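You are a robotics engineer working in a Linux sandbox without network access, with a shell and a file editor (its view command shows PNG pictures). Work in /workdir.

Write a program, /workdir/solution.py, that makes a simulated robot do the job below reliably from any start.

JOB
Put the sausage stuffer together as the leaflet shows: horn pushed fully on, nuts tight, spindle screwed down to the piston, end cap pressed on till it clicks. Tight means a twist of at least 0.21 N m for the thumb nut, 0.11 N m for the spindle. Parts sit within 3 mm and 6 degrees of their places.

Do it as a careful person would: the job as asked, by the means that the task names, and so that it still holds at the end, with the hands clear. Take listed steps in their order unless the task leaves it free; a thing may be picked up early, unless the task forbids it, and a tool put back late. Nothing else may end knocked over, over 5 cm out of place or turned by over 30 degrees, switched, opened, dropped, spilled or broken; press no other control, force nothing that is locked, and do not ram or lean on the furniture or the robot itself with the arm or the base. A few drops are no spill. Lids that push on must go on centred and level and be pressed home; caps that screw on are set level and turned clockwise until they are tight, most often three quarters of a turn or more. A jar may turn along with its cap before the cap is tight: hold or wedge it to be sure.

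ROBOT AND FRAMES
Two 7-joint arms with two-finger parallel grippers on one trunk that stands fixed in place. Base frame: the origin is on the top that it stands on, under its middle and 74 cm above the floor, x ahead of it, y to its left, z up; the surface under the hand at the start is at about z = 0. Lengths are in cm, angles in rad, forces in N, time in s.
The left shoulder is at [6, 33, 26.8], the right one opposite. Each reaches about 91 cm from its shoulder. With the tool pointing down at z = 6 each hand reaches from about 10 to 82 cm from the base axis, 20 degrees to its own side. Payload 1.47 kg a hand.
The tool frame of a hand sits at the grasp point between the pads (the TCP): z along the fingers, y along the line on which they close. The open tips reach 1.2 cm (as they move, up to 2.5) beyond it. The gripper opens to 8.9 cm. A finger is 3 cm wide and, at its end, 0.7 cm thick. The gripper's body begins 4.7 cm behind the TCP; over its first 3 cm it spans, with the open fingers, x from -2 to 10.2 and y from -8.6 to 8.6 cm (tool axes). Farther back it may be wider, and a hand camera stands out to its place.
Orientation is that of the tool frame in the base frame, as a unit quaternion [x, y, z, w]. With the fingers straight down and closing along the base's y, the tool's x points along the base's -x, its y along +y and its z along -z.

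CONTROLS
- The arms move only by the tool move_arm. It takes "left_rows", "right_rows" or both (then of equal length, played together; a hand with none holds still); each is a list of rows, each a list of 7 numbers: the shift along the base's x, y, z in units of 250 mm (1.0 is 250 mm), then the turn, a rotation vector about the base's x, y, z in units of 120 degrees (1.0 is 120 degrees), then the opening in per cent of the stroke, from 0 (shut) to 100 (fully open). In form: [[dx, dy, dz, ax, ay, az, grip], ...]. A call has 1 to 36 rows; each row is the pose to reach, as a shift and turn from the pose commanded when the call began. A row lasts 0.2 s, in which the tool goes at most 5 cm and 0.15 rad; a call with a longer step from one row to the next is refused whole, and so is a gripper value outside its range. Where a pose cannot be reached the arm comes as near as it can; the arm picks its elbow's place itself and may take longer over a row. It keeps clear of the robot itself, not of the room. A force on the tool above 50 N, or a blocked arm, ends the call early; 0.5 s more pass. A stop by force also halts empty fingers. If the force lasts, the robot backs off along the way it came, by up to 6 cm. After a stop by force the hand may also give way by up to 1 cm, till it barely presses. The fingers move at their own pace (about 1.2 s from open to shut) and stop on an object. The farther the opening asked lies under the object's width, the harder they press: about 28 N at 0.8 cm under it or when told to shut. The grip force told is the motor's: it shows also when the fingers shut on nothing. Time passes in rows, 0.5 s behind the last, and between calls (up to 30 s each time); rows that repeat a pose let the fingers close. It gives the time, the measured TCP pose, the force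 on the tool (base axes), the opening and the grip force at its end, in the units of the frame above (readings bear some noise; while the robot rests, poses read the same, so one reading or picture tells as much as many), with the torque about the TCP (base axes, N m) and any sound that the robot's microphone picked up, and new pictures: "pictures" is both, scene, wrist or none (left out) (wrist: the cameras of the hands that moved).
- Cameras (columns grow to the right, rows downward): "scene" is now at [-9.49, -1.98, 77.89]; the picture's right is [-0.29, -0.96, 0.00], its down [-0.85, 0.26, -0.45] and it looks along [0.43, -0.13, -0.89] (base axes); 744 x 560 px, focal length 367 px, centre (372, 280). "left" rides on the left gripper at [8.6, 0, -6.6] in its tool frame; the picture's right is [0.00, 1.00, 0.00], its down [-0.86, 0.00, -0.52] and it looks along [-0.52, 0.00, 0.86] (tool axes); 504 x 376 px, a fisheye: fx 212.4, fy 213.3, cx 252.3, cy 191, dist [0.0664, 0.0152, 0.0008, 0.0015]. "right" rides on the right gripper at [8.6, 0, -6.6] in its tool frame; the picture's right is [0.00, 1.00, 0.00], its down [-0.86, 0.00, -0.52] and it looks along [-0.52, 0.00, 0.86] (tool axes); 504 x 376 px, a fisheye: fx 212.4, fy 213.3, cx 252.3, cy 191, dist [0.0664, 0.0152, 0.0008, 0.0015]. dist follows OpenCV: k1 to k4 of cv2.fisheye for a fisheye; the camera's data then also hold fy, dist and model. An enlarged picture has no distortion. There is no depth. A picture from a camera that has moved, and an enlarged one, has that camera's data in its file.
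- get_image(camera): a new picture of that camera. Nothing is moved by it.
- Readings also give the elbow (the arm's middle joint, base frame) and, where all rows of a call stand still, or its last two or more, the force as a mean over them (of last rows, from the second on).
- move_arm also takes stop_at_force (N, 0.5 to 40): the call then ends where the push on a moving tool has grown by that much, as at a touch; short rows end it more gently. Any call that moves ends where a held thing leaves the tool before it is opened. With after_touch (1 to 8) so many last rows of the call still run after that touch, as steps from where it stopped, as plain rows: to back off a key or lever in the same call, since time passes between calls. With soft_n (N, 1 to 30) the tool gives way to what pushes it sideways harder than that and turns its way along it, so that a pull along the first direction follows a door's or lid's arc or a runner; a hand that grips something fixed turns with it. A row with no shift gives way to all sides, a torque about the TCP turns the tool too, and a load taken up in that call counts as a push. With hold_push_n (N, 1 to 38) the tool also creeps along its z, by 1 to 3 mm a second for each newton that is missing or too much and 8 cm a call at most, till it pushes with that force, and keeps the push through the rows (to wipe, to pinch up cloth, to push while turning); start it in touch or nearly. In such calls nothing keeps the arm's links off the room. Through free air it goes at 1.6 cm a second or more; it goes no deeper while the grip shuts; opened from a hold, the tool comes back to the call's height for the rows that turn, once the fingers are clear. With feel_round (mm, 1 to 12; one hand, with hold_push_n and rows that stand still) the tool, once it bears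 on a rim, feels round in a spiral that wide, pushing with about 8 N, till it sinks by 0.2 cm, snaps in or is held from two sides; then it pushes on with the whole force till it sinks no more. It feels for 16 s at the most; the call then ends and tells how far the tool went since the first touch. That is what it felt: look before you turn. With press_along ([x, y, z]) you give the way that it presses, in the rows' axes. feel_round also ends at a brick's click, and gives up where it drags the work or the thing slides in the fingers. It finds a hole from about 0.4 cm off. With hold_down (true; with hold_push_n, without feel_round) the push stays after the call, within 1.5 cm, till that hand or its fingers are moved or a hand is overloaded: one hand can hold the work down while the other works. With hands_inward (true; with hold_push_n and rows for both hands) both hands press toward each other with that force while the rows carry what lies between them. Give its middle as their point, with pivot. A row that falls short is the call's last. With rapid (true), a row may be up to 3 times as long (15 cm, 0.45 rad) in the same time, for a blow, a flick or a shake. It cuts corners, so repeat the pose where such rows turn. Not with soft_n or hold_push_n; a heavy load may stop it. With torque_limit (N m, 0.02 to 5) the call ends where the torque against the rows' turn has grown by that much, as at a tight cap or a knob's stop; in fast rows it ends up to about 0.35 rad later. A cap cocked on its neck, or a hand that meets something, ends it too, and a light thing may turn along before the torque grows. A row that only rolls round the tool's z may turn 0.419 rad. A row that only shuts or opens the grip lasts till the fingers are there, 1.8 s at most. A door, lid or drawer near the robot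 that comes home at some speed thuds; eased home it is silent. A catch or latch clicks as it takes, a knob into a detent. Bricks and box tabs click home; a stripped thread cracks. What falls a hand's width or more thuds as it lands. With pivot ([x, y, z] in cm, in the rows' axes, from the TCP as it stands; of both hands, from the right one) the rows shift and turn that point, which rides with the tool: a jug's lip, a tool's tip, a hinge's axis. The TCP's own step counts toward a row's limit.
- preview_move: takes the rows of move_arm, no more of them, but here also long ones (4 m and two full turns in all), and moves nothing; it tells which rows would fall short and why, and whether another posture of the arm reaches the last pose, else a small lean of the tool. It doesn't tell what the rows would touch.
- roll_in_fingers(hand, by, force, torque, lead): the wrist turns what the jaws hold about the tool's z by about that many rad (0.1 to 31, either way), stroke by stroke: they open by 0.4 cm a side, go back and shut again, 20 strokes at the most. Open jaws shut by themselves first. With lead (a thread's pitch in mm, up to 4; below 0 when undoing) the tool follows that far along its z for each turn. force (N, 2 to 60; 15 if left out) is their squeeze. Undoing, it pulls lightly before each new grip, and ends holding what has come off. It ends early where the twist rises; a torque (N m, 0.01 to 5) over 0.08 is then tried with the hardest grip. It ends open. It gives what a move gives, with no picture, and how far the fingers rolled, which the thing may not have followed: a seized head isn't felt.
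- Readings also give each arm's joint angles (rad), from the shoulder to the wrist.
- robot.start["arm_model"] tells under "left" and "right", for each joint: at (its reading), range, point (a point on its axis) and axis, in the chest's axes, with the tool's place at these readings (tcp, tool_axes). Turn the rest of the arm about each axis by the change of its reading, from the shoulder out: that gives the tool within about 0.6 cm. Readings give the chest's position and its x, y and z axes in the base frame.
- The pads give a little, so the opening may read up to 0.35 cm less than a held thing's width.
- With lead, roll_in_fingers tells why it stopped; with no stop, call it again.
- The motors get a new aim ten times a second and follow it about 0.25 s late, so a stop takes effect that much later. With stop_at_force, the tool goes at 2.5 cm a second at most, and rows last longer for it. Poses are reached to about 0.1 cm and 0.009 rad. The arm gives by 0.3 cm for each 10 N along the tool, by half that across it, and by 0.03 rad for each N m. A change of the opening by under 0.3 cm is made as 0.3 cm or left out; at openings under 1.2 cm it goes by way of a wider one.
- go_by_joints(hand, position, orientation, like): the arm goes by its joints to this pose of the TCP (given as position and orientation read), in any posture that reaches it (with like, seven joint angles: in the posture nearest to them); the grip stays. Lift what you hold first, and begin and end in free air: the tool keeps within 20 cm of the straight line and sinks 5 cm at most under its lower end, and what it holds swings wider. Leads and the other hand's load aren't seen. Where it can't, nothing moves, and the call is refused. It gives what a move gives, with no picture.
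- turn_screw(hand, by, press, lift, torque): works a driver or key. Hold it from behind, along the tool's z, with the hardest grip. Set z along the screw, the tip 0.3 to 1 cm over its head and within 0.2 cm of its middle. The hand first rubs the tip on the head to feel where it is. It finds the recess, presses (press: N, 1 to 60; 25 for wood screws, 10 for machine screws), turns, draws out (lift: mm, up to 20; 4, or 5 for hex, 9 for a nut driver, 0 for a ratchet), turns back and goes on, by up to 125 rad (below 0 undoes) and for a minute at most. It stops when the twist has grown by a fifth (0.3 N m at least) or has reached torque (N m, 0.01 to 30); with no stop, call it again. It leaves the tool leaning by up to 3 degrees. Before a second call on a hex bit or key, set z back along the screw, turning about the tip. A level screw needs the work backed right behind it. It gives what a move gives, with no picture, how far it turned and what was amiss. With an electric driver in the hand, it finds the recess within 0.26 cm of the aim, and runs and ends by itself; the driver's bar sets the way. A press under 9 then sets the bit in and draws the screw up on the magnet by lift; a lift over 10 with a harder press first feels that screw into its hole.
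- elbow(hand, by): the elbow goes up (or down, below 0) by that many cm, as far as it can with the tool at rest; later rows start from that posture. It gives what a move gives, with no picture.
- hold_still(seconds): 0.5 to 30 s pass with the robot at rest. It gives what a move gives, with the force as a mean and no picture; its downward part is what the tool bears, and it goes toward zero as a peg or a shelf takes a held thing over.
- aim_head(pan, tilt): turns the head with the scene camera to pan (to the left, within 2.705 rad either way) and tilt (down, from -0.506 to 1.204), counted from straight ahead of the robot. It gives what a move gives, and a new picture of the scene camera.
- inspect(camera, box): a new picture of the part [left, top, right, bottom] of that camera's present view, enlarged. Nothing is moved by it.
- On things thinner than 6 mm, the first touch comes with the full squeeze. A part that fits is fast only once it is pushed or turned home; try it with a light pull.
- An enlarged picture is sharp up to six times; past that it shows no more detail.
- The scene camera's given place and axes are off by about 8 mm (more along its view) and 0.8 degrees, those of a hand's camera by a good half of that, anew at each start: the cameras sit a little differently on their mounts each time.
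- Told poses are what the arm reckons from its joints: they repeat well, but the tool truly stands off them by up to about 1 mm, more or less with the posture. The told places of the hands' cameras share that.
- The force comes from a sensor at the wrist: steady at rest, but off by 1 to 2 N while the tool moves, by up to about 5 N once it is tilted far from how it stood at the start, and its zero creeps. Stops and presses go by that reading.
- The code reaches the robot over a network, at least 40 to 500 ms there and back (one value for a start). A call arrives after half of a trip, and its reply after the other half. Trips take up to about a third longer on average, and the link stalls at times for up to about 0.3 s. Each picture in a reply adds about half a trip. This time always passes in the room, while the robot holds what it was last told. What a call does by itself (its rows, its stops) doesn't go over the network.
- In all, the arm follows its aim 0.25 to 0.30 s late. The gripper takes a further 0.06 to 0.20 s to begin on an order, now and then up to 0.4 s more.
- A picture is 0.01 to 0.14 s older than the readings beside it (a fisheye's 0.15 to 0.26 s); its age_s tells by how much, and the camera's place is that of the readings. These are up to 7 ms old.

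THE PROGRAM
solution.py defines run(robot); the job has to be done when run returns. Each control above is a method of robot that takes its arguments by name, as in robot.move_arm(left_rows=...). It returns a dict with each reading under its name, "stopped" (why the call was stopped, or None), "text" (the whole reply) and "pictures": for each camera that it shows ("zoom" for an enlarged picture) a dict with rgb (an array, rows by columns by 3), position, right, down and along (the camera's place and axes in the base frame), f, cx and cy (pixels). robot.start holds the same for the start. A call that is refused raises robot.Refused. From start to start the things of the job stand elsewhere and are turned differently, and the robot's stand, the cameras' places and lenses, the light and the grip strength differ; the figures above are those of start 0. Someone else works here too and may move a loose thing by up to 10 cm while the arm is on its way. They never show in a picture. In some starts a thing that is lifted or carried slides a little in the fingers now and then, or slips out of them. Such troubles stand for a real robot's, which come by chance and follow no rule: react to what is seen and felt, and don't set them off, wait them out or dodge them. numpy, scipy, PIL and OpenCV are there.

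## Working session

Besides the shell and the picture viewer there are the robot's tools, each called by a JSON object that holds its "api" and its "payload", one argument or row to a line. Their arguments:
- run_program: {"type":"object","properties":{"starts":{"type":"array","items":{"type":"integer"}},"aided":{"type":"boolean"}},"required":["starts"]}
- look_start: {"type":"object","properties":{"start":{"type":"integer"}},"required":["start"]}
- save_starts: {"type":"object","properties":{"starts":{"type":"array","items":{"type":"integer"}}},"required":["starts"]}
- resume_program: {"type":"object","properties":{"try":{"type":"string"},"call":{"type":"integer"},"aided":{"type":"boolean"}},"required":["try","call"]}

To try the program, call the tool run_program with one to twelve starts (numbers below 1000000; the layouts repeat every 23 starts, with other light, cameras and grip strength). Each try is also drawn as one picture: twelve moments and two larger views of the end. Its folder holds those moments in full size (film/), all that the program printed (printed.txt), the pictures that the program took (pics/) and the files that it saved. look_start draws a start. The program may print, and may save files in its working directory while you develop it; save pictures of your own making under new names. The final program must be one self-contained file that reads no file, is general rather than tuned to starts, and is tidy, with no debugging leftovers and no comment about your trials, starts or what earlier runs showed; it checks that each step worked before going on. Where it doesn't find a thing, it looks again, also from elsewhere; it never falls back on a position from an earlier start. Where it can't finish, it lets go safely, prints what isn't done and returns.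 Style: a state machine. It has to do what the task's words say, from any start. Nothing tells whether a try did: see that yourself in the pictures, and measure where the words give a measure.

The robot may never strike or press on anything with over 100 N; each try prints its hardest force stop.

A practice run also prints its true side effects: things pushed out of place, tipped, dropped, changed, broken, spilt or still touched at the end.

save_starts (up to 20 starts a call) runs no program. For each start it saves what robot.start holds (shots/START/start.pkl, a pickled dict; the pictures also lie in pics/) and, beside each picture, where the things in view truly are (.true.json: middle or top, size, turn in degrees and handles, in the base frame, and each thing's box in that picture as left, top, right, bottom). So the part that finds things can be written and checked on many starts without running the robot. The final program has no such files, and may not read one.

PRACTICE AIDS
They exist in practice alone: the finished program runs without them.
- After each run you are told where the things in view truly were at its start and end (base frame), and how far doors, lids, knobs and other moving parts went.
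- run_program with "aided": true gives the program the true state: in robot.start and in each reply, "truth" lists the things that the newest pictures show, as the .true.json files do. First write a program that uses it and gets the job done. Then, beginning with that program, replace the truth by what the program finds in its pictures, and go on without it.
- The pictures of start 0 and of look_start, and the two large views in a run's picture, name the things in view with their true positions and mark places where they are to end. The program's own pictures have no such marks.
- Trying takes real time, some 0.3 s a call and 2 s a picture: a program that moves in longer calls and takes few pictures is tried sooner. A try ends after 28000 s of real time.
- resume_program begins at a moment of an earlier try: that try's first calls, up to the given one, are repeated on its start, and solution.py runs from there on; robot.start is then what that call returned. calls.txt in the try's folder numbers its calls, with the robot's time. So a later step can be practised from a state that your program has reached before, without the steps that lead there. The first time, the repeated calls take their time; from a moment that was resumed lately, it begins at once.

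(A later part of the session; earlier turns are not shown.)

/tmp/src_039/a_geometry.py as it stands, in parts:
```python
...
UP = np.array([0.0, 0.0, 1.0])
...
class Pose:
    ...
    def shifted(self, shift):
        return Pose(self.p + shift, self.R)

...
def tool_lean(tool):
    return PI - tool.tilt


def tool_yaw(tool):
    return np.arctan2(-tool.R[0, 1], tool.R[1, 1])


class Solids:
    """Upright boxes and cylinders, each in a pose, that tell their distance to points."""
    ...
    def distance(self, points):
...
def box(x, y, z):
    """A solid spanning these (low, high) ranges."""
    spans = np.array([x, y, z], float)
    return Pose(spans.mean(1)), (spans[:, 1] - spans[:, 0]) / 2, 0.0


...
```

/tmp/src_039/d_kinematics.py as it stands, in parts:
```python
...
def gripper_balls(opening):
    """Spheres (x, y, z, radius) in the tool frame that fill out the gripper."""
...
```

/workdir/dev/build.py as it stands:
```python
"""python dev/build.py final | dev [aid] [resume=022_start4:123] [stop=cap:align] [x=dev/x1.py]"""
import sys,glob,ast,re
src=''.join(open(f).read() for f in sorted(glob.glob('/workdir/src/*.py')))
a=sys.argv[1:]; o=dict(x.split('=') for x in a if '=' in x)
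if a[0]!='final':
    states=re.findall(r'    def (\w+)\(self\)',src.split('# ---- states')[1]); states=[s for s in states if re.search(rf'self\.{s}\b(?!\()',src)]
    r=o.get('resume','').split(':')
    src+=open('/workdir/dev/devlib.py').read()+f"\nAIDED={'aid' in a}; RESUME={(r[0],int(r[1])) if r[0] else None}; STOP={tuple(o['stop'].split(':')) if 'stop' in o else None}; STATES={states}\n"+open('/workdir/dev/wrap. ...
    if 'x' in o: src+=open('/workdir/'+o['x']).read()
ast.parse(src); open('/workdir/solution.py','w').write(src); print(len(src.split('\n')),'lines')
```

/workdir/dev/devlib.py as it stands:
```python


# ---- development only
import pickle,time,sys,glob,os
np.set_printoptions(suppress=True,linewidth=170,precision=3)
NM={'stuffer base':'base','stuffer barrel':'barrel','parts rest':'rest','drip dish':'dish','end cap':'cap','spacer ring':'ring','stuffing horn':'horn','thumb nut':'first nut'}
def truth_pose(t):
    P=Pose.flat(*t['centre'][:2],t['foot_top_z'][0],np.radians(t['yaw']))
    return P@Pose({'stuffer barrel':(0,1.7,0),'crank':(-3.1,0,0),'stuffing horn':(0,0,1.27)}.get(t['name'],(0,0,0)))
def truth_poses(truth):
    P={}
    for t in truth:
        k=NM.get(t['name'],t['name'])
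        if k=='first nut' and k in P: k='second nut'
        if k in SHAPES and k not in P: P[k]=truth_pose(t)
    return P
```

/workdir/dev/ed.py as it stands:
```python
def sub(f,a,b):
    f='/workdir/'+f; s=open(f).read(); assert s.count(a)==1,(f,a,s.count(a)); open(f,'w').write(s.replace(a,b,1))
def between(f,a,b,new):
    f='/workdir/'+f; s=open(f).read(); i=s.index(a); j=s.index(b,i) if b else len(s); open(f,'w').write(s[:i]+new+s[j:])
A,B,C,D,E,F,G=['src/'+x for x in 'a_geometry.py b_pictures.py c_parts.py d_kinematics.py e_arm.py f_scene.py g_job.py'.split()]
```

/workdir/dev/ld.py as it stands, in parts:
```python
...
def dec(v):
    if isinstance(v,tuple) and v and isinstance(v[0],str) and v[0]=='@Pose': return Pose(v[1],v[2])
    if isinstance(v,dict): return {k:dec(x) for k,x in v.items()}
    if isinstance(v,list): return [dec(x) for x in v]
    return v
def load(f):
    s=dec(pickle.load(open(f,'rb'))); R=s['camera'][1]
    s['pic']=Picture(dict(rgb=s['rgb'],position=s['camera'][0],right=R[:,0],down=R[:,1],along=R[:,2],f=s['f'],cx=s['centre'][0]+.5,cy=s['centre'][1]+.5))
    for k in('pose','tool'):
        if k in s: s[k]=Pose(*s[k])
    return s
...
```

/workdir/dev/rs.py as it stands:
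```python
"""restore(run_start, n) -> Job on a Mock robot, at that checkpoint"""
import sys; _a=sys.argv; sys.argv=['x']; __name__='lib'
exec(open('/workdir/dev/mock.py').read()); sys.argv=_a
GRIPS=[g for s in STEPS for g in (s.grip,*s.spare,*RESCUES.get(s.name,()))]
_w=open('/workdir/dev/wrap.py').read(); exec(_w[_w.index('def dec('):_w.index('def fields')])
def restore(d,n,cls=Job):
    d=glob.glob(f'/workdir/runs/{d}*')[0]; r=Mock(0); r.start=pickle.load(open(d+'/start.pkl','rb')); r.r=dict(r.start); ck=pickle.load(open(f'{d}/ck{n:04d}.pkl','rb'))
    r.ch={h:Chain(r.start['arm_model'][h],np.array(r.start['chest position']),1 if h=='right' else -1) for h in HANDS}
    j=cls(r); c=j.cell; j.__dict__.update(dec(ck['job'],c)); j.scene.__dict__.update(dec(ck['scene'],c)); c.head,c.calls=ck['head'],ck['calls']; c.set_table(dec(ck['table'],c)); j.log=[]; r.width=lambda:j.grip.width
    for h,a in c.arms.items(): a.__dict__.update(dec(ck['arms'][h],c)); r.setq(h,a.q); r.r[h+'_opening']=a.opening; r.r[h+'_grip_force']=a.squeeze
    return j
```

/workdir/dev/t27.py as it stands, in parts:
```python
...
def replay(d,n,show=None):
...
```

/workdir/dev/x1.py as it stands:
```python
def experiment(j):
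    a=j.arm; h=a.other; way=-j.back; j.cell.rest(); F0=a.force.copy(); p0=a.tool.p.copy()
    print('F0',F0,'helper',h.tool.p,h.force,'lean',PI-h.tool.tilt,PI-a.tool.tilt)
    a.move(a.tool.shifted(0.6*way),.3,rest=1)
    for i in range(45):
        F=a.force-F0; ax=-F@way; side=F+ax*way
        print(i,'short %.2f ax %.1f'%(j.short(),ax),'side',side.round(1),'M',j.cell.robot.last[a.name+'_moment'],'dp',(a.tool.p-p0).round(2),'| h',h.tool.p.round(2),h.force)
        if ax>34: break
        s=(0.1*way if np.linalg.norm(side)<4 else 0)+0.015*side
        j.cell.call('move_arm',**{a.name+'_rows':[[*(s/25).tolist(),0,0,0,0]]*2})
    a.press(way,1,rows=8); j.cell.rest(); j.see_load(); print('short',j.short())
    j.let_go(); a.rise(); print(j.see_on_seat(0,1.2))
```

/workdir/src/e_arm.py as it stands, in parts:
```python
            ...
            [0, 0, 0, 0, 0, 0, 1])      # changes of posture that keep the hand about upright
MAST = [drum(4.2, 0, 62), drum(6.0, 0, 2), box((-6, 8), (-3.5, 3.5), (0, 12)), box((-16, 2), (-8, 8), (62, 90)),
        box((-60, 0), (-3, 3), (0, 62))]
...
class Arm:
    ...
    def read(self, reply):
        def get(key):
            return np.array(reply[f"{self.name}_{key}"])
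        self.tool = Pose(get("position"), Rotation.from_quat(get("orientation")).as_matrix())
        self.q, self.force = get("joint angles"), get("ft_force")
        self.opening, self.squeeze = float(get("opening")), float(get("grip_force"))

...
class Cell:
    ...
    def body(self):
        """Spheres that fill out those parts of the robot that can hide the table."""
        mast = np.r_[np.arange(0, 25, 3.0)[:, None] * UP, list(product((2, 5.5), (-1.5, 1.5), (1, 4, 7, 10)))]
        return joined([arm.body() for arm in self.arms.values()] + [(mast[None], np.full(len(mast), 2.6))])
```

View /workdir/pics/s.png

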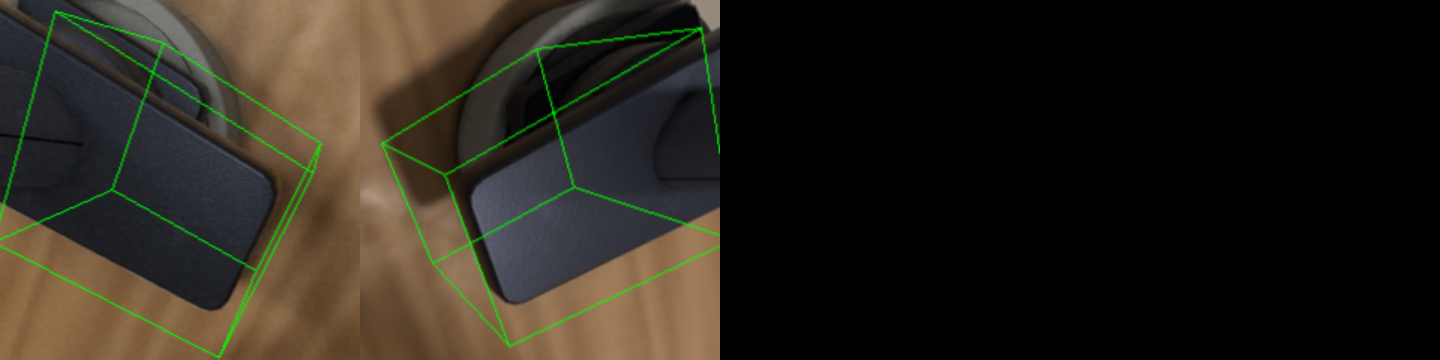

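```bash
cd /workdir && export OMP_NUM_THREADS=1; cat > /tmp/v.py <<'EOF'
exec(open('/workdir/dev/ld.py').read())
plate=Solids([box((-6,7.2),(-2.8,2.8),(10,11))])
rows=[]
for f in sorted(glob.glob('/workdir/runs/03*/ck*.pkl')):
    try: ck=dec(pickle.load(open(f,'rb')))
    except Exception: continue
    if ck['state']!='carry' or not ck['job'].get('source'): continue
    j=ck['job']; T=j['source']@j['grasp']
    if np.hypot(*T.p[:2])>20: continue
    b=gripper_balls(ck['arms'][j['arm'][1]]['opening']+1.4)
    g=[(plate.distance(T.shifted(h*UP)@b[:,:3])-b[:,3]).min() for h in range(0,13)]
    print(f[14:-4],j['todo'][0][1],T.p.round(1),'lean',round(tool_lean(T),2),'yaw',round(tool_yaw(T),2),'gap',np.round(g[0],1),np.round(min(g),1))
EOF
python /tmp/v.py; grep -n "ring take\|second nut take" -A3 runs/03[35]_start1{16,39,20,43}/log.txt | grep -v see_ | cut -c1-200 | head
```

```text
035_start136/ck0102 barrel [15.4 -6.8 10.1] lean 0.0 yaw -3.05 gap 6.2 6.2
035_start137/ck0076 dish [ 10.  -13.6   3.3] lean 0.0 yaw -0.0 gap 4.0 3.5
035_start137/ck0101 barrel [15.3 -4.  10.1] lean 0.0 yaw 0.32 gap 4.6 4.6
035_start138/ck0145 dish [  7.6 -14.5   3.3] lean 0.0 yaw -2.62 gap 4.8 4.4
035_start141/ck0597 cap [19.1 -2.7  2.8] lean 0.0 yaw 0.52 gap 3.5 3.5
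035_start143/ck0217 dish [18.4 -0.9  3.3] lean 0.0 yaw -1.57 gap 3.5 2.9
035_start144/ck0073 dish [16.  -9.2  3.3] lean 0.0 yaw 1.83 gap 5.9 5.9
035_start145/ck0320 first nut [16.1 -1.4  2.8] lean 0.0 yaw 1.05 gap 3.4 2.6
035_start145/ck0517 cap [13.7 12.9  2.8] lean 0.0 yaw -0.52 gap 6.0 5.3
035_start147/ck0098 barrel [12.8 -9.2 10.1] lean 0.0 yaw -1.22 gap 4.0 4.0
039_start1000/ck0733 cap [14.  -2.8  2.8] lean 0.0 yaw -1.05 gap 0.4 0.4
039_start1003/ck0671 first nut [11.8 -7.8  2.8] lean 0.0 yaw 0.26 gap 1.9 1.9
039_start1003/ck1029 crank [11.9  9.7  2.7] lean 0.0 yaw 1.73 gap 3.3 3.3
039_start1004/ck0191 barrel [ 12.3 -12.7  10.1] lean 0.0 yaw -2.76 gap 4.2 4.2
runs/033_start116/log.txt:227:#369 t=646 real=886 second nut take right
runs/033_start116/log.txt-228-   #370 move_arm right stop_at_force=8.0 ->  [ 38.46 -52.77   6.33] F [0.2, 0.2, 0.0] M [-0.04, 0.04, 0.01] open 4.51 0.0
runs/033_start116/log.txt-230-   #372 move_arm right stop_at_force=8.0 ->  [ 38.46 -52.78   2.73] F [0.2, 0.3, -0.2] M [-0.07, 0.05, 0.0] open 4.51 0.1
--
runs/033_start116/log.txt:286:#467 t=1076 real=1552 ring take right
runs/033_start116/log.txt-287-   #468 move_arm right stop_at_force=8.0 ->  [10.71 -5.8   5.91] F [0.1, 0.2, -0.1] M [-0.05, -0.01, 0.03] open 4.15 0.1
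runs/033_start116/log.txt-289-   TROUBLE it isn't where it was
--
runs/033_start116/log.txt:295:#489 t=1100 real=1574 ring take left
runs/033_start116/log.txt-296-   #490 move_arm left stop_at_force=8.0 ->  [  3.   -10.56   8.32] F [1.0, -0.2, -0.5] M [0.06, 0.09, 0.04] open 3.96 0.1
```

```bash
cd /workdir && export OMP_NUM_THREADS=1; sed -n 283,312p runs/033_start116/log.txt | cut -c1-190; grep -n "second nut approach" -A14 runs/033_start120/log.txt | cut -c1-190 | head -20; grep -n "dish approach" -A8 runs/034_start127/log.txt | cut -c1-190 | head -12
```

```text
   #462 turn_spindle_frame sup 0.76 d [0.06 0.09 0.  ] [ 0.   0.  -1.3] at [ 33.68 -17.49  12.21] -94.1
#462 t=1069 real=1546 ring approach right
   #467 see_lying sup 0.93 d [ 0.08 -0.06  0.  ] [0. 0. 0.] at [ 8.04 -4.29  0.  ] 166.0
#467 t=1076 real=1552 ring take right
   #468 move_arm right stop_at_force=8.0 ->  [10.71 -5.8   5.91] F [0.1, 0.2, -0.1] M [-0.05, -0.01, 0.03] open 4.15 0.1
   #469 see_lying sup 0.17 d [ 0.07 -0.45  0.  ] [0. 0. 0.] at [ 8.08 -3.83  0.  ] 166.0
   TROUBLE it isn't where it was
#469 t=1081 real=1557 ring recover right
#471 t=1084 real=1558 ring approach right
#471 t=1084 real=1558 ring survey right
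#481 t=1087 real=1566 ring approach right
   #489 see_lying sup 0.93 d [-0.03 -0.11  0.  ] [0. 0. 0.] at [ 2.45 -8.8   0.  ] 167.0
#489 t=1100 real=1574 ring take left
   #490 move_arm left stop_at_force=8.0 ->  [  3.   -10.56   8.32] F [1.0, -0.2, -0.5] M [0.06, 0.09, 0.04] open 3.96 0.1
   #491 see_lying sup 0.83 d [ 0.07 -0.04  0.  ] [0. 0. 0.] at [ 2.39 -8.74  0.  ] 167.0
   #492 move_arm left stop_at_force=8.0 ->  [  3.   -10.44   8.03] F [1.4, 0.0, -0.9] M [0.06, 0.15, 0.06] open 3.96 0.0
   TROUBLE the hand doesn't get down to it: None
#492 t=1105 real=1578 ring recover left
#494 t=1107 real=1580 ring approach left
   #499 see_lying sup 0.93 d [-0.06  0.03  0.  ] [0. 0. 0.] at [ 2.44 -8.78  0.  ] 167.0
#499 t=1112 real=1585 ring take left
   #500 move_arm left stop_at_force=8.0 ->  [  2.94 -10.52   7.95] F [0.9, 0.1, -0.7] M [0.03, 0.09, 0.04] open 3.96 0.1
   #501 see_lying sup 0.83 d [ 0.01 -0.03  0.  ] [0. 0. 0.] at [ 2.44 -8.75  0.  ] 167.0
   #502 move_arm left stop_at_force=8.0 ->  [  2.95 -10.51   7.96] F [0.9, 0.0, -0.7] M [0.05, 0.09, 0.04] open 3.96 0.1
   TROUBLE the hand doesn't get down to it: None
#502 t=1118 real=1588 ring recover left
#504 t=1120 real=1590 ring approach left
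   #510 see_lying sup 0.95 d [0.01 0.03 0.  ] [0. 0. 0.] at [ 2.43 -8.78  0.  ] 167.0
#510 t=1126 real=1596 ring take left
   #511 move_arm left stop_at_force=8.0 ->  [  4.59 -10.76   5.84] F [0.7, 0.7, -0.8] M [-0.03, 0.09, 0.05] open 3.96 0.1
194:#359 t=773 real=1033 second nut approach left
195-   #367 see_lying sup 0.76 d [ 0.02 -0.07  0.  ] [0. 0. 0.] at [ 9.76 -1.52  0.  ] -42.0
196-#367 t=789 real=1044 second nut take right
197-   #368 move_arm right stop_at_force=8.0 ->  [12.72 -2.13  5.92] F [0.4, -0.2, 0.4] M [0.02, 0.03, -0.05] open 4.39 0.1
198-   #369 see_lying sup 0.77 d [ 0.06 -0.08  0.  ] [0. 0. 0.] at [ 9.76 -1.62  0.  ] -42.0
199-   #370 move_arm right stop_at_force=8.0 ->  [10.53 -1.81  3.16] F [0.6, 0.0, 0.4] M [-0.01, 0.05, -0.03] open 4.39 0.1
200-#372 t=802 real=1056 second nut set_down right
201-   #375 see_load sup 0.89 d [-0.01  0.04  0.  ] [ 0.  -0.  -0.2] at [21.63 -9.92 14.51] 165.0
202-   #377 move_arm right stop_at_force=3.0 ->  row 10 (right hand): force [ 22.81 -10.18   3.2 ] F [0.8, -0.3, 0.6] M [0.01, 0.03, -0.04] open 3.0 27.8
203:#379 t=815 real=1070 second nut approach right
204-   #387 see_lying sup 0.97 d [0.03 0.1  0.  ] [0. 0. 0.] at [22.09 -9.95  0.  ] -45.0
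205-#387 t=828 real=1081 second nut take left
206-   #388 move_arm left stop_at_force=8.0 ->  [22.09 -9.88  6.31] F [0.4, -0.2, 0.2] M [0.01, 0.05, 0.0] open 4.39 0.1
207-   #389 see_lying sup 0.98 d [ 0.02 -0.02  0.  ] [0. 0. 0.] at [22.09 -9.97  0.  ] -45.0
208-   #390 move_arm left stop_at_force=8.0 ->  [22.1  -9.97  2.76] F [0.5, 0.0, 0.0] M [-0.02, 0.07, 0.0] open 4.39 0.0
209-#392 t=840 real=1092 second nut carry left
210-#394 t=844 real=1098 second nut align left
211-   #397 see_load sup 0.79 d [-0.    0.   -0.06] [-0.   0.5 -0. ] at [25.28 19.98 20.55] 76.4
212-   #398 see_seat sup 0.59 d [-0.2  -0.09 -0.  ] [0.  0.  1.3] at [25.08 19.9  15.82] 1.8
213-#399 t=851 real=1108 second nut insert left
16:#61 t=66 real=192 dish approach right
17-   #66 see_lying sup 0.75 d [-0.09  0.17  0.  ] [0. 0. 0.] at [9.81 2.27 0.  ] 0.0
18-#66 t=91 real=205 dish take left
19-   #67 move_arm left stop_at_force=8.0 ->  [9.75 2.25 6.84] F [0.2, 0.1, 0.1] M [-0.01, 0.04, 0.0] open 6.59 0.0
20-   #68 see_lying sup 0.81 d [ 0.   -0.01  0.  ] [0. 0. 0.] at [9.82 2.26 0.  ] 0.0
21-   #69 move_arm left stop_at_force=8.0 ->  [9.82 2.24 3.32] F [0.2, 0.1, -0.1] M [-0.02, 0.04, 0.0] open 6.59 0.0
22-#71 t=102 real=214 dish carry left
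23-#72 t=104 real=216 dish align left
24-   #75 see_load sup 0.80 d [-0.    0.02  0.01] [-0.1  0.3 -0. ] at [23.66  3.56 14.48] 33.7
```

```bash
cd /workdir && export OMP_NUM_THREADS=1; cat > /tmp/e4.py <<'EOF'
exec(open('/workdir/dev/ed.py').read())
sub(E,'box((-6, 8), (-3.5, 3.5), (0, 12))','box((-6, 6.8), (-2.4, 2.4), (9.5, 10.6))')
sub(E,'list(product((2, 5.5), (-1.5, 1.5), (1, 4, 7, 10)))','list(product((0, 2.7, 5.4), (-1.2, 1.2), [10.5]))')
EOF
python /tmp/e4.py; (timeout 500 python dev/mock.py 1 12 18 > /tmp/m1.txt 2>&1 & timeout 500 python dev/mock.py 5 11 14 > /tmp/m2.txt 2>&1; wait); cat /tmp/m1.txt /tmp/m2.txt | grep -v "hunt\|^==\|put together" | uniq -c | cut -c1-220 | head -20
```

```text
      1    1 dish:r barrel:r horn:r [put cinf] horn:l/0.29 piston:l/0.35 piston:l crossb:r first :l/0.35 first :l second:r spindl:r ring:l/0.80 [put c5] ring:l crank:r cap:r legs 86 cpu 32
      1    12 dish:l/0.35 dish:l barrel:l horn:l [put cinf] horn:l/0.29 piston:l/0.20 piston:l crossb:r first :r second:r spindl:r ring:r crank:r cap:r legs 69 cpu 30
      1    18 dish:r barrel:r horn:r/0.50(c13) [put cinf] horn:l/0.29 piston:l crossb:r first :r second:r spindl:r ring:r crank:r cap:l/0.65(c7) [put c5] cap:l legs 85 cpu 21
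      1    5 dish:r barrel:l horn:l/0.65 [put cinf] horn:r/0.09 piston:l/0.20 piston:l crossb:l first :l/0.50 [put c5] first :l second:l/0.65 [put c8] second:l spindl:r ring:l crank:l cap:l/0.35 cap:l legs 110 cpu 37
      1    11 dish:r barrel:l(c6) horn:r [put cinf] horn:r/0.29 piston:r crossb:r first :r(c8) second:r spindl:r ring:r crank:r cap:r legs 79 cpu 24
      1    14 dish:r barrel:r/0.35 barrel:r horn:r [put cinf] horn:r/0.29 piston:r crossb:l first :r second:r spindl:r ring:r crank:l cap:l legs 83 cpu 26
```

```bash
cd /workdir && export OMP_NUM_THREADS=1; cat > /tmp/v.py <<'EOF'
import sys; sys.argv=['x']
exec(open('/workdir/dev/t27.py').read())
for d,n in (('039_start1001',139),('039_start1001',148),('039_start1001',153),('039_start1005',241),('039_start1005',253),('039_start1005',258)): replay(d,n)
EOF
timeout 550 python /tmp/v.py; python dev/build.py dev
```

```text
039_start1001 139 {} lost ['barrel'] 40.6 s
039_start1001 148 {'barrel': ([40.2, -13.1, 3.0], np.float64(1.57))} lost [] 35.2 s
039_start1001 153 {} lost ['barrel'] 40.5 s
039_start1005 241 {'base': ([22.2, -2.7, 0.0], np.float64(0.0))} lost ['barrel'] 4.9 s
039_start1005 253 {} lost ['barrel'] 1.2 s
039_start1005 258 {'barrel': ([33.8, -17.8, 0.0], np.float64(0.0))} lost [] 0.7 s
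2346 lines
```

{"api": "run_program", "payload": {
  "starts": [148,149,150,151,152,153,154,155,156,157,158,159]
}}

```text
start 148: the program ran to its end; ended at 1491 s after 582 calls; force stops 0; side effects: none; picture: runs/040_start148/film.png
truly, at the start (base frame, cm): stuffer base middle [20.5, 9.4, 7.9], turned -86.0 degrees; drip dish middle [14.4, -8.9, 1.1], turned 2.0 degrees; stuffer barrel middle [28.6, -14.9, 5.0], turned 151.0 degrees; stuffing horn middle [26.3, 32.8, 2.7], turned -61.0 degrees; piston middle [43.7, -25.7, 2.1], turned -120.0 degrees; crossbar middle [41.8, 3.6, 0.6], turned -61.0 degrees; spacer ring middle [41.8, 49.1, 0.4], turned 23.0 degrees; crank middle [27.1, 50.8, 2.2], turned 2.0 degrees; thumb nut middle [28.3, -27.1, 0.7], turned -17.0 degrees; thumb nut middle [33.8, -34.9, 0.7], turned 93.0 degrees; spindle middle [29.4, 27.1, 6.6], turned -61.0 degrees; end cap middle [42.5, 20.4, 0.9], turned -121.0 degrees; leaflet middle [60.2, 16.7, 13.3], turned -89.0 degrees; parts rest middle [27.7, 30.1, 1.6], turned -61.0 degrees
truly, at the end (base frame, cm): stuffer base middle [20.5, 9.4, 7.9], turned -86.0 degrees; drip dish middle [14.1, 9.0, 2.1], turned 6.0 degrees; stuffer barrel middle [23.3, 9.6, 6.0], turned -85.0 degrees; stuffing horn middle [16.9, 9.1, 5.2], turned -86.0 degrees; piston middle [25.0, 9.8, 9.9], turned -57.0 degrees; crossbar middle [25.0, 9.8, 13.6], turned -87.0 degrees; spacer ring middle [25.1, 9.7, 21.3], turned -61.0 degrees; crank middle [25.5, 6.6, 23.8], turned -82.0 degrees; thumb nut middle [25.4, 3.9, 14.9], turned -31.0 degrees; thumb nut middle [24.6, 15.5, 14.9], turned 135.0 degrees; spindle middle [25.0, 9.8, 18.0], turned -83.0 degrees; end cap middle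 [25.0, 9.8, 23.6], turned -144.0 degrees
barrel: the fingers don't hold it (they are 3.3 cm apart)
The stuffer is put together.
calls 582 t 1491.3 real 1972

start 149: the program ran to its end; ended at 1300 s after 568 calls; force stops 0; side effects: none; picture: runs/040_start149/film.png
truly, at the start (base frame, cm): stuffer base middle [39.3, -19.6, 7.9], turned -9.0 degrees; drip dish middle [18.6, -59.0, 1.1], turned 163.0 degrees; stuffer barrel middle [19.3, -31.7, 5.0], turned -54.0 degrees; stuffing horn middle [26.7, 4.6, 2.7], turned -76.0 degrees; piston middle [45.6, -62.7, 2.1], turned 4.0 degrees; crossbar middle [40.3, -40.4, 0.6], turned 72.0 degrees; spacer ring middle [36.5, 19.3, 0.4], turned -154.0 degrees; crank middle [43.0, 1.0, 2.2], turned 144.0 degrees; thumb nut middle [25.1, -44.1, 0.7], turned 177.0 degrees; thumb nut middle [23.9, -13.7, 0.7], turned 150.0 degrees; spindle middle [28.2, -1.8, 6.6], turned -76.0 degrees; end cap middle [14.1, -2.9, 0.9], turned 31.0 degrees; leaflet middle [60.6, -17.9, 13.3], turned -90.0 degrees; parts rest middle [27.3, 1.6, 1.6], turned -76.0 degrees
truly, at the end (base frame, cm): stuffer base middle [39.3, -19.6, 7.9], turned -9.0 degrees; drip dish middle [38.4, -25.8, 2.1], turned -113.0 degrees; stuffer barrel middle [39.7, -16.9, 6.0], turned -9.0 degrees; stuffing horn middle [38.7, -23.2, 5.2], turned -9.0 degrees; piston middle [40.0, -15.1, 9.9], turned 59.0 degrees; crossbar middle [40.1, -15.1, 13.6], turned 171.0 degrees; spacer ring middle [40.1, -15.2, 21.3], turned 173.0 degrees; crank middle [43.2, -15.6, 23.8], turned -8.0 degrees; thumb nut middle [34.3, -14.3, 14.9], turned 170.0 degrees; thumb nut middle [45.8, -16.1, 14.9], turned 94.0 degrees; spindle middle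 [40.1, -15.1, 18.0], turned -128.0 degrees; end cap middle [40.1, -15.1, 23.6], turned 9.0 degrees
ring: it isn't where it was
The stuffer is put together.
calls 568 t 1299.9 real 1804

start 150: the program ran to its end; ended at 1579 s after 647 calls; force stops 0; side effects: none; picture: runs/040_start150/film.png
truly, at the start (base frame, cm): stuffer base middle [29.9, 4.0, 7.9], turned -87.0 degrees; drip dish middle [9.8, 2.3, 1.1], turned -38.0 degrees; stuffer barrel middle [31.5, -14.3, 5.0], turned -132.0 degrees; stuffing horn middle [33.6, 25.2, 2.7], turned -86.0 degrees; piston middle [19.0, -38.3, 2.1], turned 9.0 degrees; crossbar middle [45.0, -29.5, 0.6], turned -80.0 degrees; spacer ring middle [25.1, 20.1, 0.4], turned -166.0 degrees; crank middle [46.7, -3.3, 2.2], turned -91.0 degrees; thumb nut middle [41.5, -16.0, 0.7], turned -51.0 degrees; thumb nut middle [37.8, -24.7, 0.7], turned 24.0 degrees; spindle middle [34.0, 18.8, 6.6], turned -86.0 degrees; end cap middle [46.3, 24.3, 0.9], turned -65.0 degrees; leaflet middle [61.3, -0.2, 13.3], turned -91.0 degrees; parts rest middle [33.7, 22.2, 1.6], turned -86.0 degrees
truly, at the end (base frame, cm): stuffer base middle [29.9, 3.9, 7.9], turned -88.0 degrees; drip dish middle [23.7, 3.6, 2.1], turned -161.0 degrees; stuffer barrel middle [32.7, 4.1, 6.0], turned -87.0 degrees; stuffing horn middle [26.3, 3.8, 5.1], turned 94.0 degrees; piston middle [34.4, 4.1, 9.9], turned 71.0 degrees; crossbar middle [34.5, 4.2, 13.6], turned -88.0 degrees; spacer ring middle [34.4, 4.2, 21.3], turned 161.0 degrees; crank middle [34.7, 1.1, 23.8], turned -84.0 degrees; thumb nut middle [34.2, 9.9, 14.9], turned -36.0 degrees; thumb nut middle [34.7, -1.7, 14.9], turned 41.0 degrees; spindle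 middle [34.5, 4.2, 18.0], turned -84.0 degrees; end cap middle [34.5, 4.2, 23.6], turned -65.0 degrees
dish: the fingers don't hold it (they are 4.5 cm apart)
horn: the left arm was stopped in row 1 (left hand): the held thing left the tool; the commanded pose is now the measured one
The stuffer is put together.
calls 647 t 1578.8 real 2001

start 151: the program ran to its end; ended at 1818 s after 682 calls; force stops 0; side effects: none; picture: runs/040_start151/film.png
truly, at the start (base frame, cm): stuffer base middle [30.2, -11.8, 7.9], turned -92.0 degrees; drip dish middle [13.5, -51.3, 1.1], turned -132.0 degrees; stuffer barrel middle [8.1, -20.3, 5.0], turned 154.0 degrees; stuffing horn middle [33.2, 8.5, 2.7], turned -84.0 degrees; piston middle [46.5, -42.2, 2.1], turned -47.0 degrees; crossbar middle [25.8, -28.3, 0.6], turned 15.0 degrees; spacer ring middle [23.7, 0.6, 0.4], turned 91.0 degrees; crank middle [19.8, 20.0, 2.2], turned 175.0 degrees; thumb nut middle [21.7, -49.6, 0.7], turned -112.0 degrees; thumb nut middle [40.8, -28.9, 0.7], turned 90.0 degrees; spindle middle [33.8, 2.0, 6.6], turned -84.0 degrees; end cap middle [49.1, 15.6, 0.9], turned 95.0 degrees; parts rest middle [33.4, 5.5, 1.6], turned -84.0 degrees; leaflet middle [59.1, -11.4, 13.3], turned -83.0 degrees
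truly, at the end (base frame, cm): stuffer base middle [30.2, -11.8, 7.9], turned -92.0 degrees; drip dish middle [24.0, -11.6, 2.1], turned -160.0 degrees; stuffer barrel middle [33.1, -11.9, 6.0], turned -92.0 degrees; stuffing horn middle [26.6, -11.7, 5.2], turned -92.0 degrees; piston middle [34.9, -11.9, 9.9], turned 15.0 degrees; crossbar middle [34.8, -12.0, 13.6], turned 88.0 degrees; spacer ring middle [34.8, -12.0, 21.3], turned 57.0 degrees; crank middle [34.7, -15.2, 23.8], turned -93.0 degrees; thumb nut middle [35.0, -6.2, 14.9], turned -52.0 degrees; thumb nut middle [34.5, -17.8, 14.9], turned 74.0 degrees; spindle middle [34.8, -12.0, 18.0], turned -93.0 degrees; end cap middle [34.8, -12.0, 23.6], turned 99.0 degrees
dish: the right arm was stopped in row 20 (right hand): the held thing left the tool; the commanded pose is now the measured one
barrel: it isn't where it was
piston: it doesn't sit on its seat
piston: it doesn't sit on its seat
second nut: the right arm was stopped in row 14 (right hand): the held thing left the tool; the commanded pose is now the measured one
The stuffer is put together.
calls 682 t 1818.1 real 2371

start 152: the program ran to its end; ended at 1490 s after 690 calls; force stops 0; side effects: none; picture: runs/040_start152/film.png
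truly, at the start (base frame, cm): stuffer base middle [32.9, -5.4, 7.9], turned -89.0 degrees; drip dish middle [30.1, -46.2, 1.1], turned -144.0 degrees; stuffer barrel middle [7.2, -21.4, 5.0], turned -82.0 degrees; stuffing horn middle [30.3, 15.2, 2.7], turned -118.0 degrees; piston middle [46.3, -37.9, 2.1], turned -15.0 degrees; crossbar middle [26.2, -30.2, 0.6], turned 173.0 degrees; spacer ring middle [45.3, 6.1, 0.4], turned 23.0 degrees; crank middle [11.6, 4.6, 2.2], turned -85.0 degrees; thumb nut middle [11.9, -7.7, 0.7], turned 77.0 degrees; thumb nut middle [37.2, -19.0, 0.7], turned 164.0 degrees; spindle middle [27.1, 9.5, 6.6], turned -118.0 degrees; end cap middle [18.4, 10.3, 0.9], turned -145.0 degrees; parts rest middle [28.8, 12.6, 1.6], turned -118.0 degrees; leaflet middle [60.0, -5.8, 13.3], turned -91.0 degrees
truly, at the end (base frame, cm): stuffer base middle [32.9, -5.4, 7.9], turned -89.0 degrees; drip dish middle [26.6, -5.5, 2.1], turned -53.0 degrees; stuffer barrel middle [35.7, -5.3, 6.0], turned -88.0 degrees; stuffing horn middle [29.2, -5.6, 5.2], turned -88.0 degrees; piston middle [37.4, -5.2, 9.9], turned 47.0 degrees; crossbar middle [37.4, -5.2, 13.6], turned -89.0 degrees; spacer ring middle [37.5, -5.2, 21.3], turned 27.0 degrees; crank middle [37.6, -8.4, 23.8], turned -87.0 degrees; thumb nut middle [37.6, -11.1, 14.9], turned 30.0 degrees; thumb nut middle [37.3, 0.5, 14.9], turned 180.0 degrees; spindle middle [37.4, -5.2, 18.0], turned -147.0 degrees; end cap middle [37.4, -5.2, 23.6], turned -141.0 degrees
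cap: it doesn't sit on its seat
The stuffer is put together.
calls 690 t 1490.2 real 1957

start 153: the program ran to its end; ended at 348 s after 245 calls; force stops 0; side effects: none; picture: runs/040_start153/film.png
truly, at the start (base frame, cm): stuffer base middle [32.0, -16.3, 7.9], turned -59.0 degrees; drip dish middle [6.6, -22.2, 1.1], turned 30.0 degrees; stuffer barrel middle [12.0, -10.9, 5.0], turned -173.0 degrees; stuffing horn middle [21.5, 15.2, 2.7], turned -101.0 degrees; piston middle [28.9, -33.3, 2.1], turned 20.0 degrees; crossbar middle [42.3, -38.4, 0.6], turned -103.0 degrees; spacer ring middle [34.0, 16.7, 0.4], turned 41.0 degrees; crank middle [35.7, 6.0, 2.2], turned -162.0 degrees; thumb nut middle [14.6, -20.9, 0.7], turned -173.0 degrees; thumb nut middle [31.9, -43.4, 0.7], turned 101.0 degrees; spindle middle [20.2, 8.8, 6.6], turned -101.0 degrees; end cap middle [40.5, 12.6, 0.9], turned -34.0 degrees; leaflet middle [61.0, -10.1, 13.3], turned -90.0 degrees; parts rest middle [20.9, 12.3, 1.6], turned -101.0 degrees
truly, at the end (base frame, cm): stuffer base middle [32.1, -16.3, 7.9], turned -59.0 degrees; drip dish middle [26.7, -19.6, 2.1], turned -59.0 degrees; stuffer barrel middle [20.6, -1.6, 2.4], turned -123.0 degrees; stuffing horn middle [21.5, 15.2, 2.7], turned -101.0 degrees; piston middle [28.9, -33.3, 2.1], turned 20.0 degrees; crossbar middle [42.3, -38.4, 0.6], turned -103.0 degrees; spacer ring middle [34.0, 16.7, 0.4], turned 41.0 degrees; crank middle [35.7, 6.0, 2.2], turned -162.0 degrees; thumb nut middle [14.6, -20.9, 0.7], turned -173.0 degrees; thumb nut middle [31.9, -43.4, 0.7], turned 101.0 degrees; spindle middle [20.2, 8.8, 6.6], turned -101.0 degrees; end cap middle [40.5,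 12.6, 0.9], turned -34.0 degrees
barrel: it doesn't show in the fingers
barrel: it doesn't show in the fingers
barrel: it doesn't show in the fingers
barrel: it doesn't show in the fingers
barrel: it doesn't show in the fingers
barrel: it doesn't show in the fingers
barrel: it doesn't show in the fingers
barrel: it doesn't show in the fingers
barrel: it doesn't show in the fingers
barrel: it doesn't show in the fingers
barrel: it doesn't show in the fingers
barrel: it doesn't show in the fingers
barrel: it doesn't show in the fingers
barrel: it doesn't show in the fingers
barrel: it doesn't show in the fingers
barrel: it doesn't show in the fingers
Not done: barrel, horn, piston, crossbar, first nut, second nut, spindle, ring, crank, cap
calls 245 t 347.7 real 554

start 154: the program ran to its end; ended at 1370 s after 585 calls; force stops 0; side effects: none; picture: runs/040_start154/film.png
truly, at the start (base frame, cm): stuffer base middle [22.1, -2.7, 7.9], turned -84.0 degrees; drip dish middle [9.6, -18.6, 1.1], turned -177.0 degrees; stuffer barrel middle [35.5, -17.6, 5.0], turned 94.0 degrees; stuffing horn middle [25.1, 21.8, 2.7], turned -80.0 degrees; piston middle [20.9, -48.0, 2.1], turned -28.0 degrees; crossbar middle [36.6, -29.1, 0.6], turned 136.0 degrees; spacer ring middle [39.8, 26.7, 0.4], turned 34.0 degrees; crank middle [38.9, 13.6, 2.2], turned 28.0 degrees; thumb nut middle [40.7, -44.7, 0.7], turned -36.0 degrees; thumb nut middle [25.8, -21.5, 0.7], turned -90.0 degrees; spindle middle [26.2, 15.4, 6.6], turned -80.0 degrees; end cap middle [15.5, 21.5, 0.9], turned -94.0 degrees; leaflet middle [56.1, -1.9, 13.3], turned -90.0 degrees; parts rest middle [25.6, 18.8, 1.6], turned -80.0 degrees
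truly, at the end (base frame, cm): stuffer base middle [22.1, -2.7, 7.9], turned -84.0 degrees; drip dish middle [15.8, -3.3, 2.1], turned -172.0 degrees; stuffer barrel middle [24.9, -2.4, 6.0], turned -85.0 degrees; stuffing horn middle [18.5, -3.0, 5.2], turned -84.0 degrees; piston middle [26.6, -2.2, 9.9], turned 36.0 degrees; crossbar middle [26.6, -2.2, 13.6], turned -84.0 degrees; spacer ring middle [26.6, -2.1, 21.3], turned 43.0 degrees; crank middle [27.0, -5.3, 23.8], turned -82.0 degrees; thumb nut middle [26.0, 3.5, 14.9], turned 13.0 degrees; thumb nut middle [27.1, -8.0, 14.9], turned -99.0 degrees; spindle middle [26.6, -2.2, 18.0], turned -82.0 degrees; end cap middle [26.6, -2.2, 23.6], turned -117.0 degrees
crossbar: it isn't where it was
The stuffer is put together.
calls 585 t 1370.2 real 1772

start 155: the program ran to its end; ended at 1652 s after 618 calls; force stops 0; side effects: none; picture: runs/040_start155/film.png
truly, at the start (base frame, cm): stuffer base middle [28.4, -6.1, 7.9], turned 0.0 degrees; drip dish middle [39.2, -52.7, 1.1], turned 145.0 degrees; stuffer barrel middle [9.5, -15.9, 5.0], turned -42.0 degrees; stuffing horn middle [31.2, 15.9, 2.7], turned -79.0 degrees; piston middle [15.5, -40.9, 2.1], turned -12.0 degrees; crossbar middle [41.9, -8.3, 0.6], turned 77.0 degrees; spacer ring middle [42.5, 3.8, 0.4], turned 61.0 degrees; crank middle [7.1, 9.1, 2.2], turned 2.0 degrees; thumb nut middle [31.0, -26.9, 0.7], turned -90.0 degrees; thumb nut middle [37.9, -22.2, 0.7], turned -127.0 degrees; spindle middle [32.3, 9.5, 6.6], turned -79.0 degrees; end cap middle [19.3, 20.8, 0.9], turned -68.0 degrees; parts rest middle [31.6, 12.9, 1.6], turned -79.0 degrees; leaflet middle [59.2, -5.8, 13.3], turned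 -96.0 degrees
truly, at the end (base frame, cm): stuffer base middle [28.4, -6.1, 7.9], turned 0.0 degrees; drip dish middle [28.4, -12.4, 2.1], turned -155.0 degrees; stuffer barrel middle [28.4, -3.4, 6.0], turned 0.0 degrees; stuffing horn middle [28.4, -9.7, 5.2], turned 0.0 degrees; piston middle [28.4, -1.6, 9.9], turned 116.0 degrees; crossbar middle [28.3, -1.5, 13.6], turned 0.0 degrees; spacer ring middle [28.4, -1.5, 21.3], turned 61.0 degrees; crank middle [31.5, -1.6, 23.8], turned 0.0 degrees; thumb nut middle [22.6, -1.6, 14.9], turned -43.0 degrees; thumb nut middle [34.2, -1.6, 14.9], turned -118.0 degrees; spindle middle [28.3, -1.5, 18.0], turned -60.0 degrees; end cap middle [28.3, -1.5, 23.6], turned -98.0 degrees
barrel: it isn't where it was
piston: the fingers don't hold it (they are 1.7 cm apart)
The stuffer is put together.
calls 618 t 1651.8 real 2078

start 156: the program ran to its end; ended at 1582 s after 633 calls; force stops 0; side effects: none; picture: runs/040_start156/film.png
truly, at the start (base frame, cm): stuffer base middle [22.9, -13.1, 7.9], turned 133.0 degrees; drip dish middle [57.9, -42.1, 1.1], turned 81.0 degrees; stuffer barrel middle [34.8, -23.0, 5.0], turned -17.0 degrees; stuffing horn middle [10.2, 6.5, 2.7], turned -50.0 degrees; piston middle [27.2, -33.9, 2.1], turned -35.0 degrees; crossbar middle [37.0, -52.4, 0.6], turned -103.0 degrees; spacer ring middle [30.3, 1.0, 0.4], turned 7.0 degrees; crank middle [23.5, 9.6, 2.2], turned 40.0 degrees; thumb nut middle [51.4, -46.2, 0.7], turned 76.0 degrees; thumb nut middle [37.4, -4.4, 0.7], turned 106.0 degrees; spindle middle [14.3, 1.4, 6.6], turned -50.0 degrees; end cap middle [9.1, 24.0, 0.9], turned 174.0 degrees; leaflet middle [46.5, 11.1, 13.3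], turned -44.0 degrees; parts rest middle [12.1, 4.1, 1.6], turned -50.0 degrees
truly, at the end (base frame, cm): stuffer base middle [22.9, -13.1, 7.9], turned 132.0 degrees; drip dish middle [27.5, -8.8, 2.1], turned 153.0 degrees; stuffer barrel middle [20.9, -14.9, 6.0], turned 132.0 degrees; stuffing horn middle [25.6, -10.7, 5.2], turned 132.0 degrees; piston middle [19.7, -16.1, 9.9], turned -24.0 degrees; crossbar middle [19.7, -16.1, 13.6], turned -48.0 degrees; spacer ring middle [19.7, -16.1, 21.3], turned -6.0 degrees; crank middle [17.4, -13.9, 23.8], turned 135.0 degrees; thumb nut middle [23.5, -20.4, 14.9], turned 102.0 degrees; thumb nut middle [15.7, -11.8, 14.9], turned 76.0 degrees; spindle middle [19.7, -16.1, 18.0], turned -45.0 degrees; end cap middle [19.7, -16.1, 23.6], turned 67.0 degrees
first nut: it isn't where it was
first nut: it sticks 0.6 cm short
The stuffer is put together.
calls 633 t 1581.5 real 2033

start 157: the program ran to its end; ended at 1549 s after 596 calls; force stops 0; side effects: none; picture: runs/040_start157/film.png
truly, at the start (base frame, cm): stuffer base middle [30.1, 13.8, 7.9], turned -88.0 degrees; drip dish middle [44.8, -2.7, 1.1], turned -65.0 degrees; stuffer barrel middle [28.4, -3.0, 5.0], turned -88.0 degrees; stuffing horn middle [37.5, 34.8, 2.7], turned -84.0 degrees; piston middle [11.3, -18.5, 2.1], turned 163.0 degrees; crossbar middle [41.8, -21.8, 0.6], turned -47.0 degrees; spacer ring middle [45.9, 19.0, 0.4], turned 50.0 degrees; crank middle [17.4, 35.8, 2.2], turned -63.0 degrees; thumb nut middle [37.1, -6.4, 0.7], turned 112.0 degrees; thumb nut middle [17.1, 0.5, 0.7], turned -179.0 degrees; spindle middle [38.1, 28.3, 6.6], turned -84.0 degrees; end cap middle [33.5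, 51.2, 0.9], turned 121.0 degrees; leaflet middle [61.1, 13.1, 13.3], turned -90.0 degrees; parts rest middle [37.7, 31.8, 1.6], turned -84.0 degrees
truly, at the end (base frame, cm): stuffer base middle [30.1, 13.8, 7.9], turned -88.0 degrees; drip dish middle [23.8, 13.6, 2.1], turned -32.0 degrees; stuffer barrel middle [33.0, 14.0, 6.0], turned -88.0 degrees; stuffing horn middle [26.5, 13.7, 5.2], turned -88.0 degrees; piston middle [34.7, 14.0, 9.9], turned -136.0 degrees; crossbar middle [34.5, 14.0, 13.6], turned -88.0 degrees; spacer ring middle [34.6, 14.0, 21.3], turned 53.0 degrees; crank middle [34.8, 10.8, 23.8], turned -85.0 degrees; thumb nut middle [34.4, 19.8, 14.9], turned 130.0 degrees; thumb nut middle [34.9, 8.2, 14.9], turned 139.0 degrees; spindle middle [34.5, 14.0, 18.0], turned -87.0 degrees; end cap middle [34.5, 14.0, 23.6], turned 65.0 degrees
crossbar: it isn't where it was
The stuffer is put together.
calls 596 t 1549.3 real 1998

start 158: the program ran to its end; ended at 1443 s after 644 calls; force stops 0; side effects: none; picture: runs/040_start158/film.png
truly, at the start (base frame, cm): stuffer base middle [28.6, 3.0, 7.9], turned -93.0 degrees; drip dish middle [12.1, -44.9, 1.1], turned -9.0 degrees; stuffer barrel middle [31.8, -31.3, 5.0], turned 94.0 degrees; stuffing horn middle [20.7, 23.2, 2.7], turned -74.0 degrees; piston middle [19.7, -11.0, 2.1], turned -87.0 degrees; crossbar middle [41.0, -16.9, 0.6], turned -71.0 degrees; spacer ring middle [44.4, -3.8, 0.4], turned -10.0 degrees; crank middle [42.4, 8.0, 2.2], turned 88.0 degrees; thumb nut middle [33.3, -10.5, 0.7], turned 60.0 degrees; thumb nut middle [7.6, -21.7, 0.7], turned -134.0 degrees; spindle middle [22.4, 16.9, 6.6], turned -74.0 degrees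; end cap middle [41.5, 36.0, 0.9], turned 26.0 degrees; leaflet middle [60.6, 2.1, 13.3], turned -90.0 degrees; parts rest middle [21.4, 20.3, 1.6], turned -74.0 degrees
truly, at the end (base frame, cm): stuffer base middle [28.7, 3.0, 7.9], turned -93.0 degrees; drip dish middle [22.4, 3.4, 2.1], turned 168.0 degrees; stuffer barrel middle [31.5, 2.8, 6.0], turned -93.0 degrees; stuffing horn middle [25.0, 3.1, 5.2], turned -93.0 degrees; piston middle [33.2, 2.8, 9.9], turned -60.0 degrees; crossbar middle [33.2, 2.7, 13.6], turned -93.0 degrees; spacer ring middle [33.2, 2.7, 21.3], turned 18.0 degrees; crank middle [33.1, -0.4, 23.8], turned -92.0 degrees; thumb nut middle [32.8, -3.0, 14.9], turned 70.0 degrees; thumb nut middle [33.5, 8.5, 14.9], turned 84.0 degrees; spindle middle [33.2, 2.7, 18.0], turned -92.0 degrees; end cap middle [33.2, 2.7, 23.6], turned -35.0 degrees
first nut: it isn't where it was
The stuffer is put together.
calls 644 t 1442.8 real 1873

start 159: the program ran to its end; ended at 1465 s after 644 calls; force stops 0; side effects: none; picture: runs/040_start159/film.png
truly, at the start (base frame, cm): stuffer base middle [30.2, -6.3, 7.9], turned -89.0 degrees; drip dish middle [49.4, -40.1, 1.1], turned 6.0 degrees; stuffer barrel middle [15.3, -5.1, 5.0], turned -175.0 degrees; stuffing horn middle [26.5, 17.3, 2.7], turned -81.0 degrees; piston middle [41.8, -22.9, 2.1], turned -53.0 degrees; crossbar middle [27.5, -39.0, 0.6], turned 11.0 degrees; spacer ring middle [42.0, 14.4, 0.4], turned 173.0 degrees; crank middle [33.6, 26.5, 2.2], turned -175.0 degrees; thumb nut middle [33.2, -50.7, 0.7], turned -44.0 degrees; thumb nut middle [17.7, -23.0, 0.7], turned -173.0 degrees; spindle middle [27.4, 10.9, 6.6], turned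 -81.0 degrees; end cap middle [40.2, 6.2, 0.9], turned 131.0 degrees; leaflet middle [58.7, -7.5, 13.3], turned -89.0 degrees; parts rest middle [26.8, 14.4, 1.6], turned -81.0 degrees
truly, at the end (base frame, cm): stuffer base middle [30.2, -6.3, 7.9], turned -89.0 degrees; drip dish middle [24.0, -6.4, 2.1], turned 97.0 degrees; stuffer barrel middle [32.9, -6.2, 6.0], turned -88.0 degrees; stuffing horn middle [26.5, -6.5, 5.2], turned -88.0 degrees; piston middle [34.7, -6.3, 9.9], turned -53.0 degrees; crossbar middle [34.7, -6.2, 13.6], turned 91.0 degrees; spacer ring middle [34.6, -6.3, 21.3], turned 171.0 degrees; crank middle [34.7, -9.4, 23.8], turned -89.0 degrees; thumb nut middle [34.6, -0.4, 14.9], turned 32.0 degrees; thumb nut middle [34.8, -12.0, 14.9], turned -159.0 degrees; spindle middle [34.7, -6.2, 18.0], turned -90.0 degrees; end cap middle [34.7, -6.2, 23.6], turned 133.0 degrees
barrel: the fingers don't hold it (they are 1.2 cm apart)
barrel: it isn't where it was
barrel: it isn't where it was
The stuffer is put together.
calls 644 t 1465.0 real 2036
```

```bash
cd /workdir; cp -r src /tmp/src_040; grep -n "barrel approach" -A26 runs/040_start153/log.txt | cut -c1-190 | head -44; ls runs/040_start153/v*barrel* | head -8
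```

```text
50:#117 t=168 real=260 barrel approach left
51-   #126 see_near sup 0.78 d [-0.    0.02  0.  ] [0.  0.  0.1] at [ 11.95 -11.06   6.17] 0.1
52-#126 t=181 real=270 barrel take right
53-   #127 move_arm right stop_at_force=8.0 ->  [ 12.19 -12.75  13.65] F [0.6, 0.0, -0.3] M [-0.01, 0.1, -0.01] open 7.4 0.0
54-   #128 see_near sup 0.84 d [0.02 0.03 0.  ] [ 0.   0.  -0.1] at [ 11.97 -11.03   6.17] -0.1
55-   #129 move_arm right stop_at_force=8.0 ->  [ 12.13 -12.73  10.05] F [0.1, 0.1, -0.4] M [-0.01, 0.03, 0.0] open 7.4 0.0
56-#131 t=195 real=282 barrel carry right
57-#138 t=208 real=297 barrel align right
58-   #141 see_load sup 0.18 d [ 0.04  0.02 -0.1 ] [ 0.  -0.  -1.4] at [ 35.46 -13.47  16.3 ] -79.8
59-   #142 see_load sup 0.25 d [ 1.44  0.04 -0.64] [  0.2 -15.7  -0.9] at [ 34.48 -12.49  16.87] -43.1
60-   TROUBLE it doesn't show in the fingers
61-#142 t=211 real=308 barrel recover right
62-#143 t=215 real=313 barrel seek right
63-#143 t=215 real=313 barrel carry right
64-#144 t=216 real=314 barrel align right
65-   #147 see_load sup 0.09 d [-0.01 -0.03 -0.  ] [0.1 0.9 0.6] at [ 35.66 -13.84  16.56] -57.4
66-   #148 see_load sup 0.18 d [ 1.23 -0.03 -0.23] [  0.1 -11.   -0.9] at [ 34.77 -12.97  16.8 ] -42.2
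67-   TROUBLE it doesn't show in the fingers
68-#148 t=218 real=326 barrel recover right
69-#149 t=222 real=330 barrel seek right
70-#149 t=222 real=330 barrel carry right
71-#150 t=223 real=331 barrel align right
72-   #153 see_load sup 0.07 d [-0.01 -0.05 -0.  ] [ 0.  -1.2  0.9] at [ 35.73 -14.09  16.57] -35.6
73-   #154 see_load sup 0.20 d [1.23 0.06 0.8 ] [-0.2  0.9 12.2] at [ 34.91 -13.15  15.77] -77.6
74-   TROUBLE it doesn't show in the fingers
75-#154 t=225 real=342 barrel recover right
76-#155 t=229 real=347 barrel seek right
runs/040_start153/v0126_barrel_see_near.jpg
runs/040_start153/v0128_barrel_see_near.jpg
runs/040_start153/v0141_barrel_see_load.jpg
runs/040_start153/v0142_barrel_see_load.jpg
runs/040_start153/v0147_barrel_see_load.jpg
runs/040_start153/v0148_barrel_see_load.jpg
runs/040_start153/v0153_barrel_see_load.jpg
runs/040_start153/v0154_barrel_see_load.jpg
```

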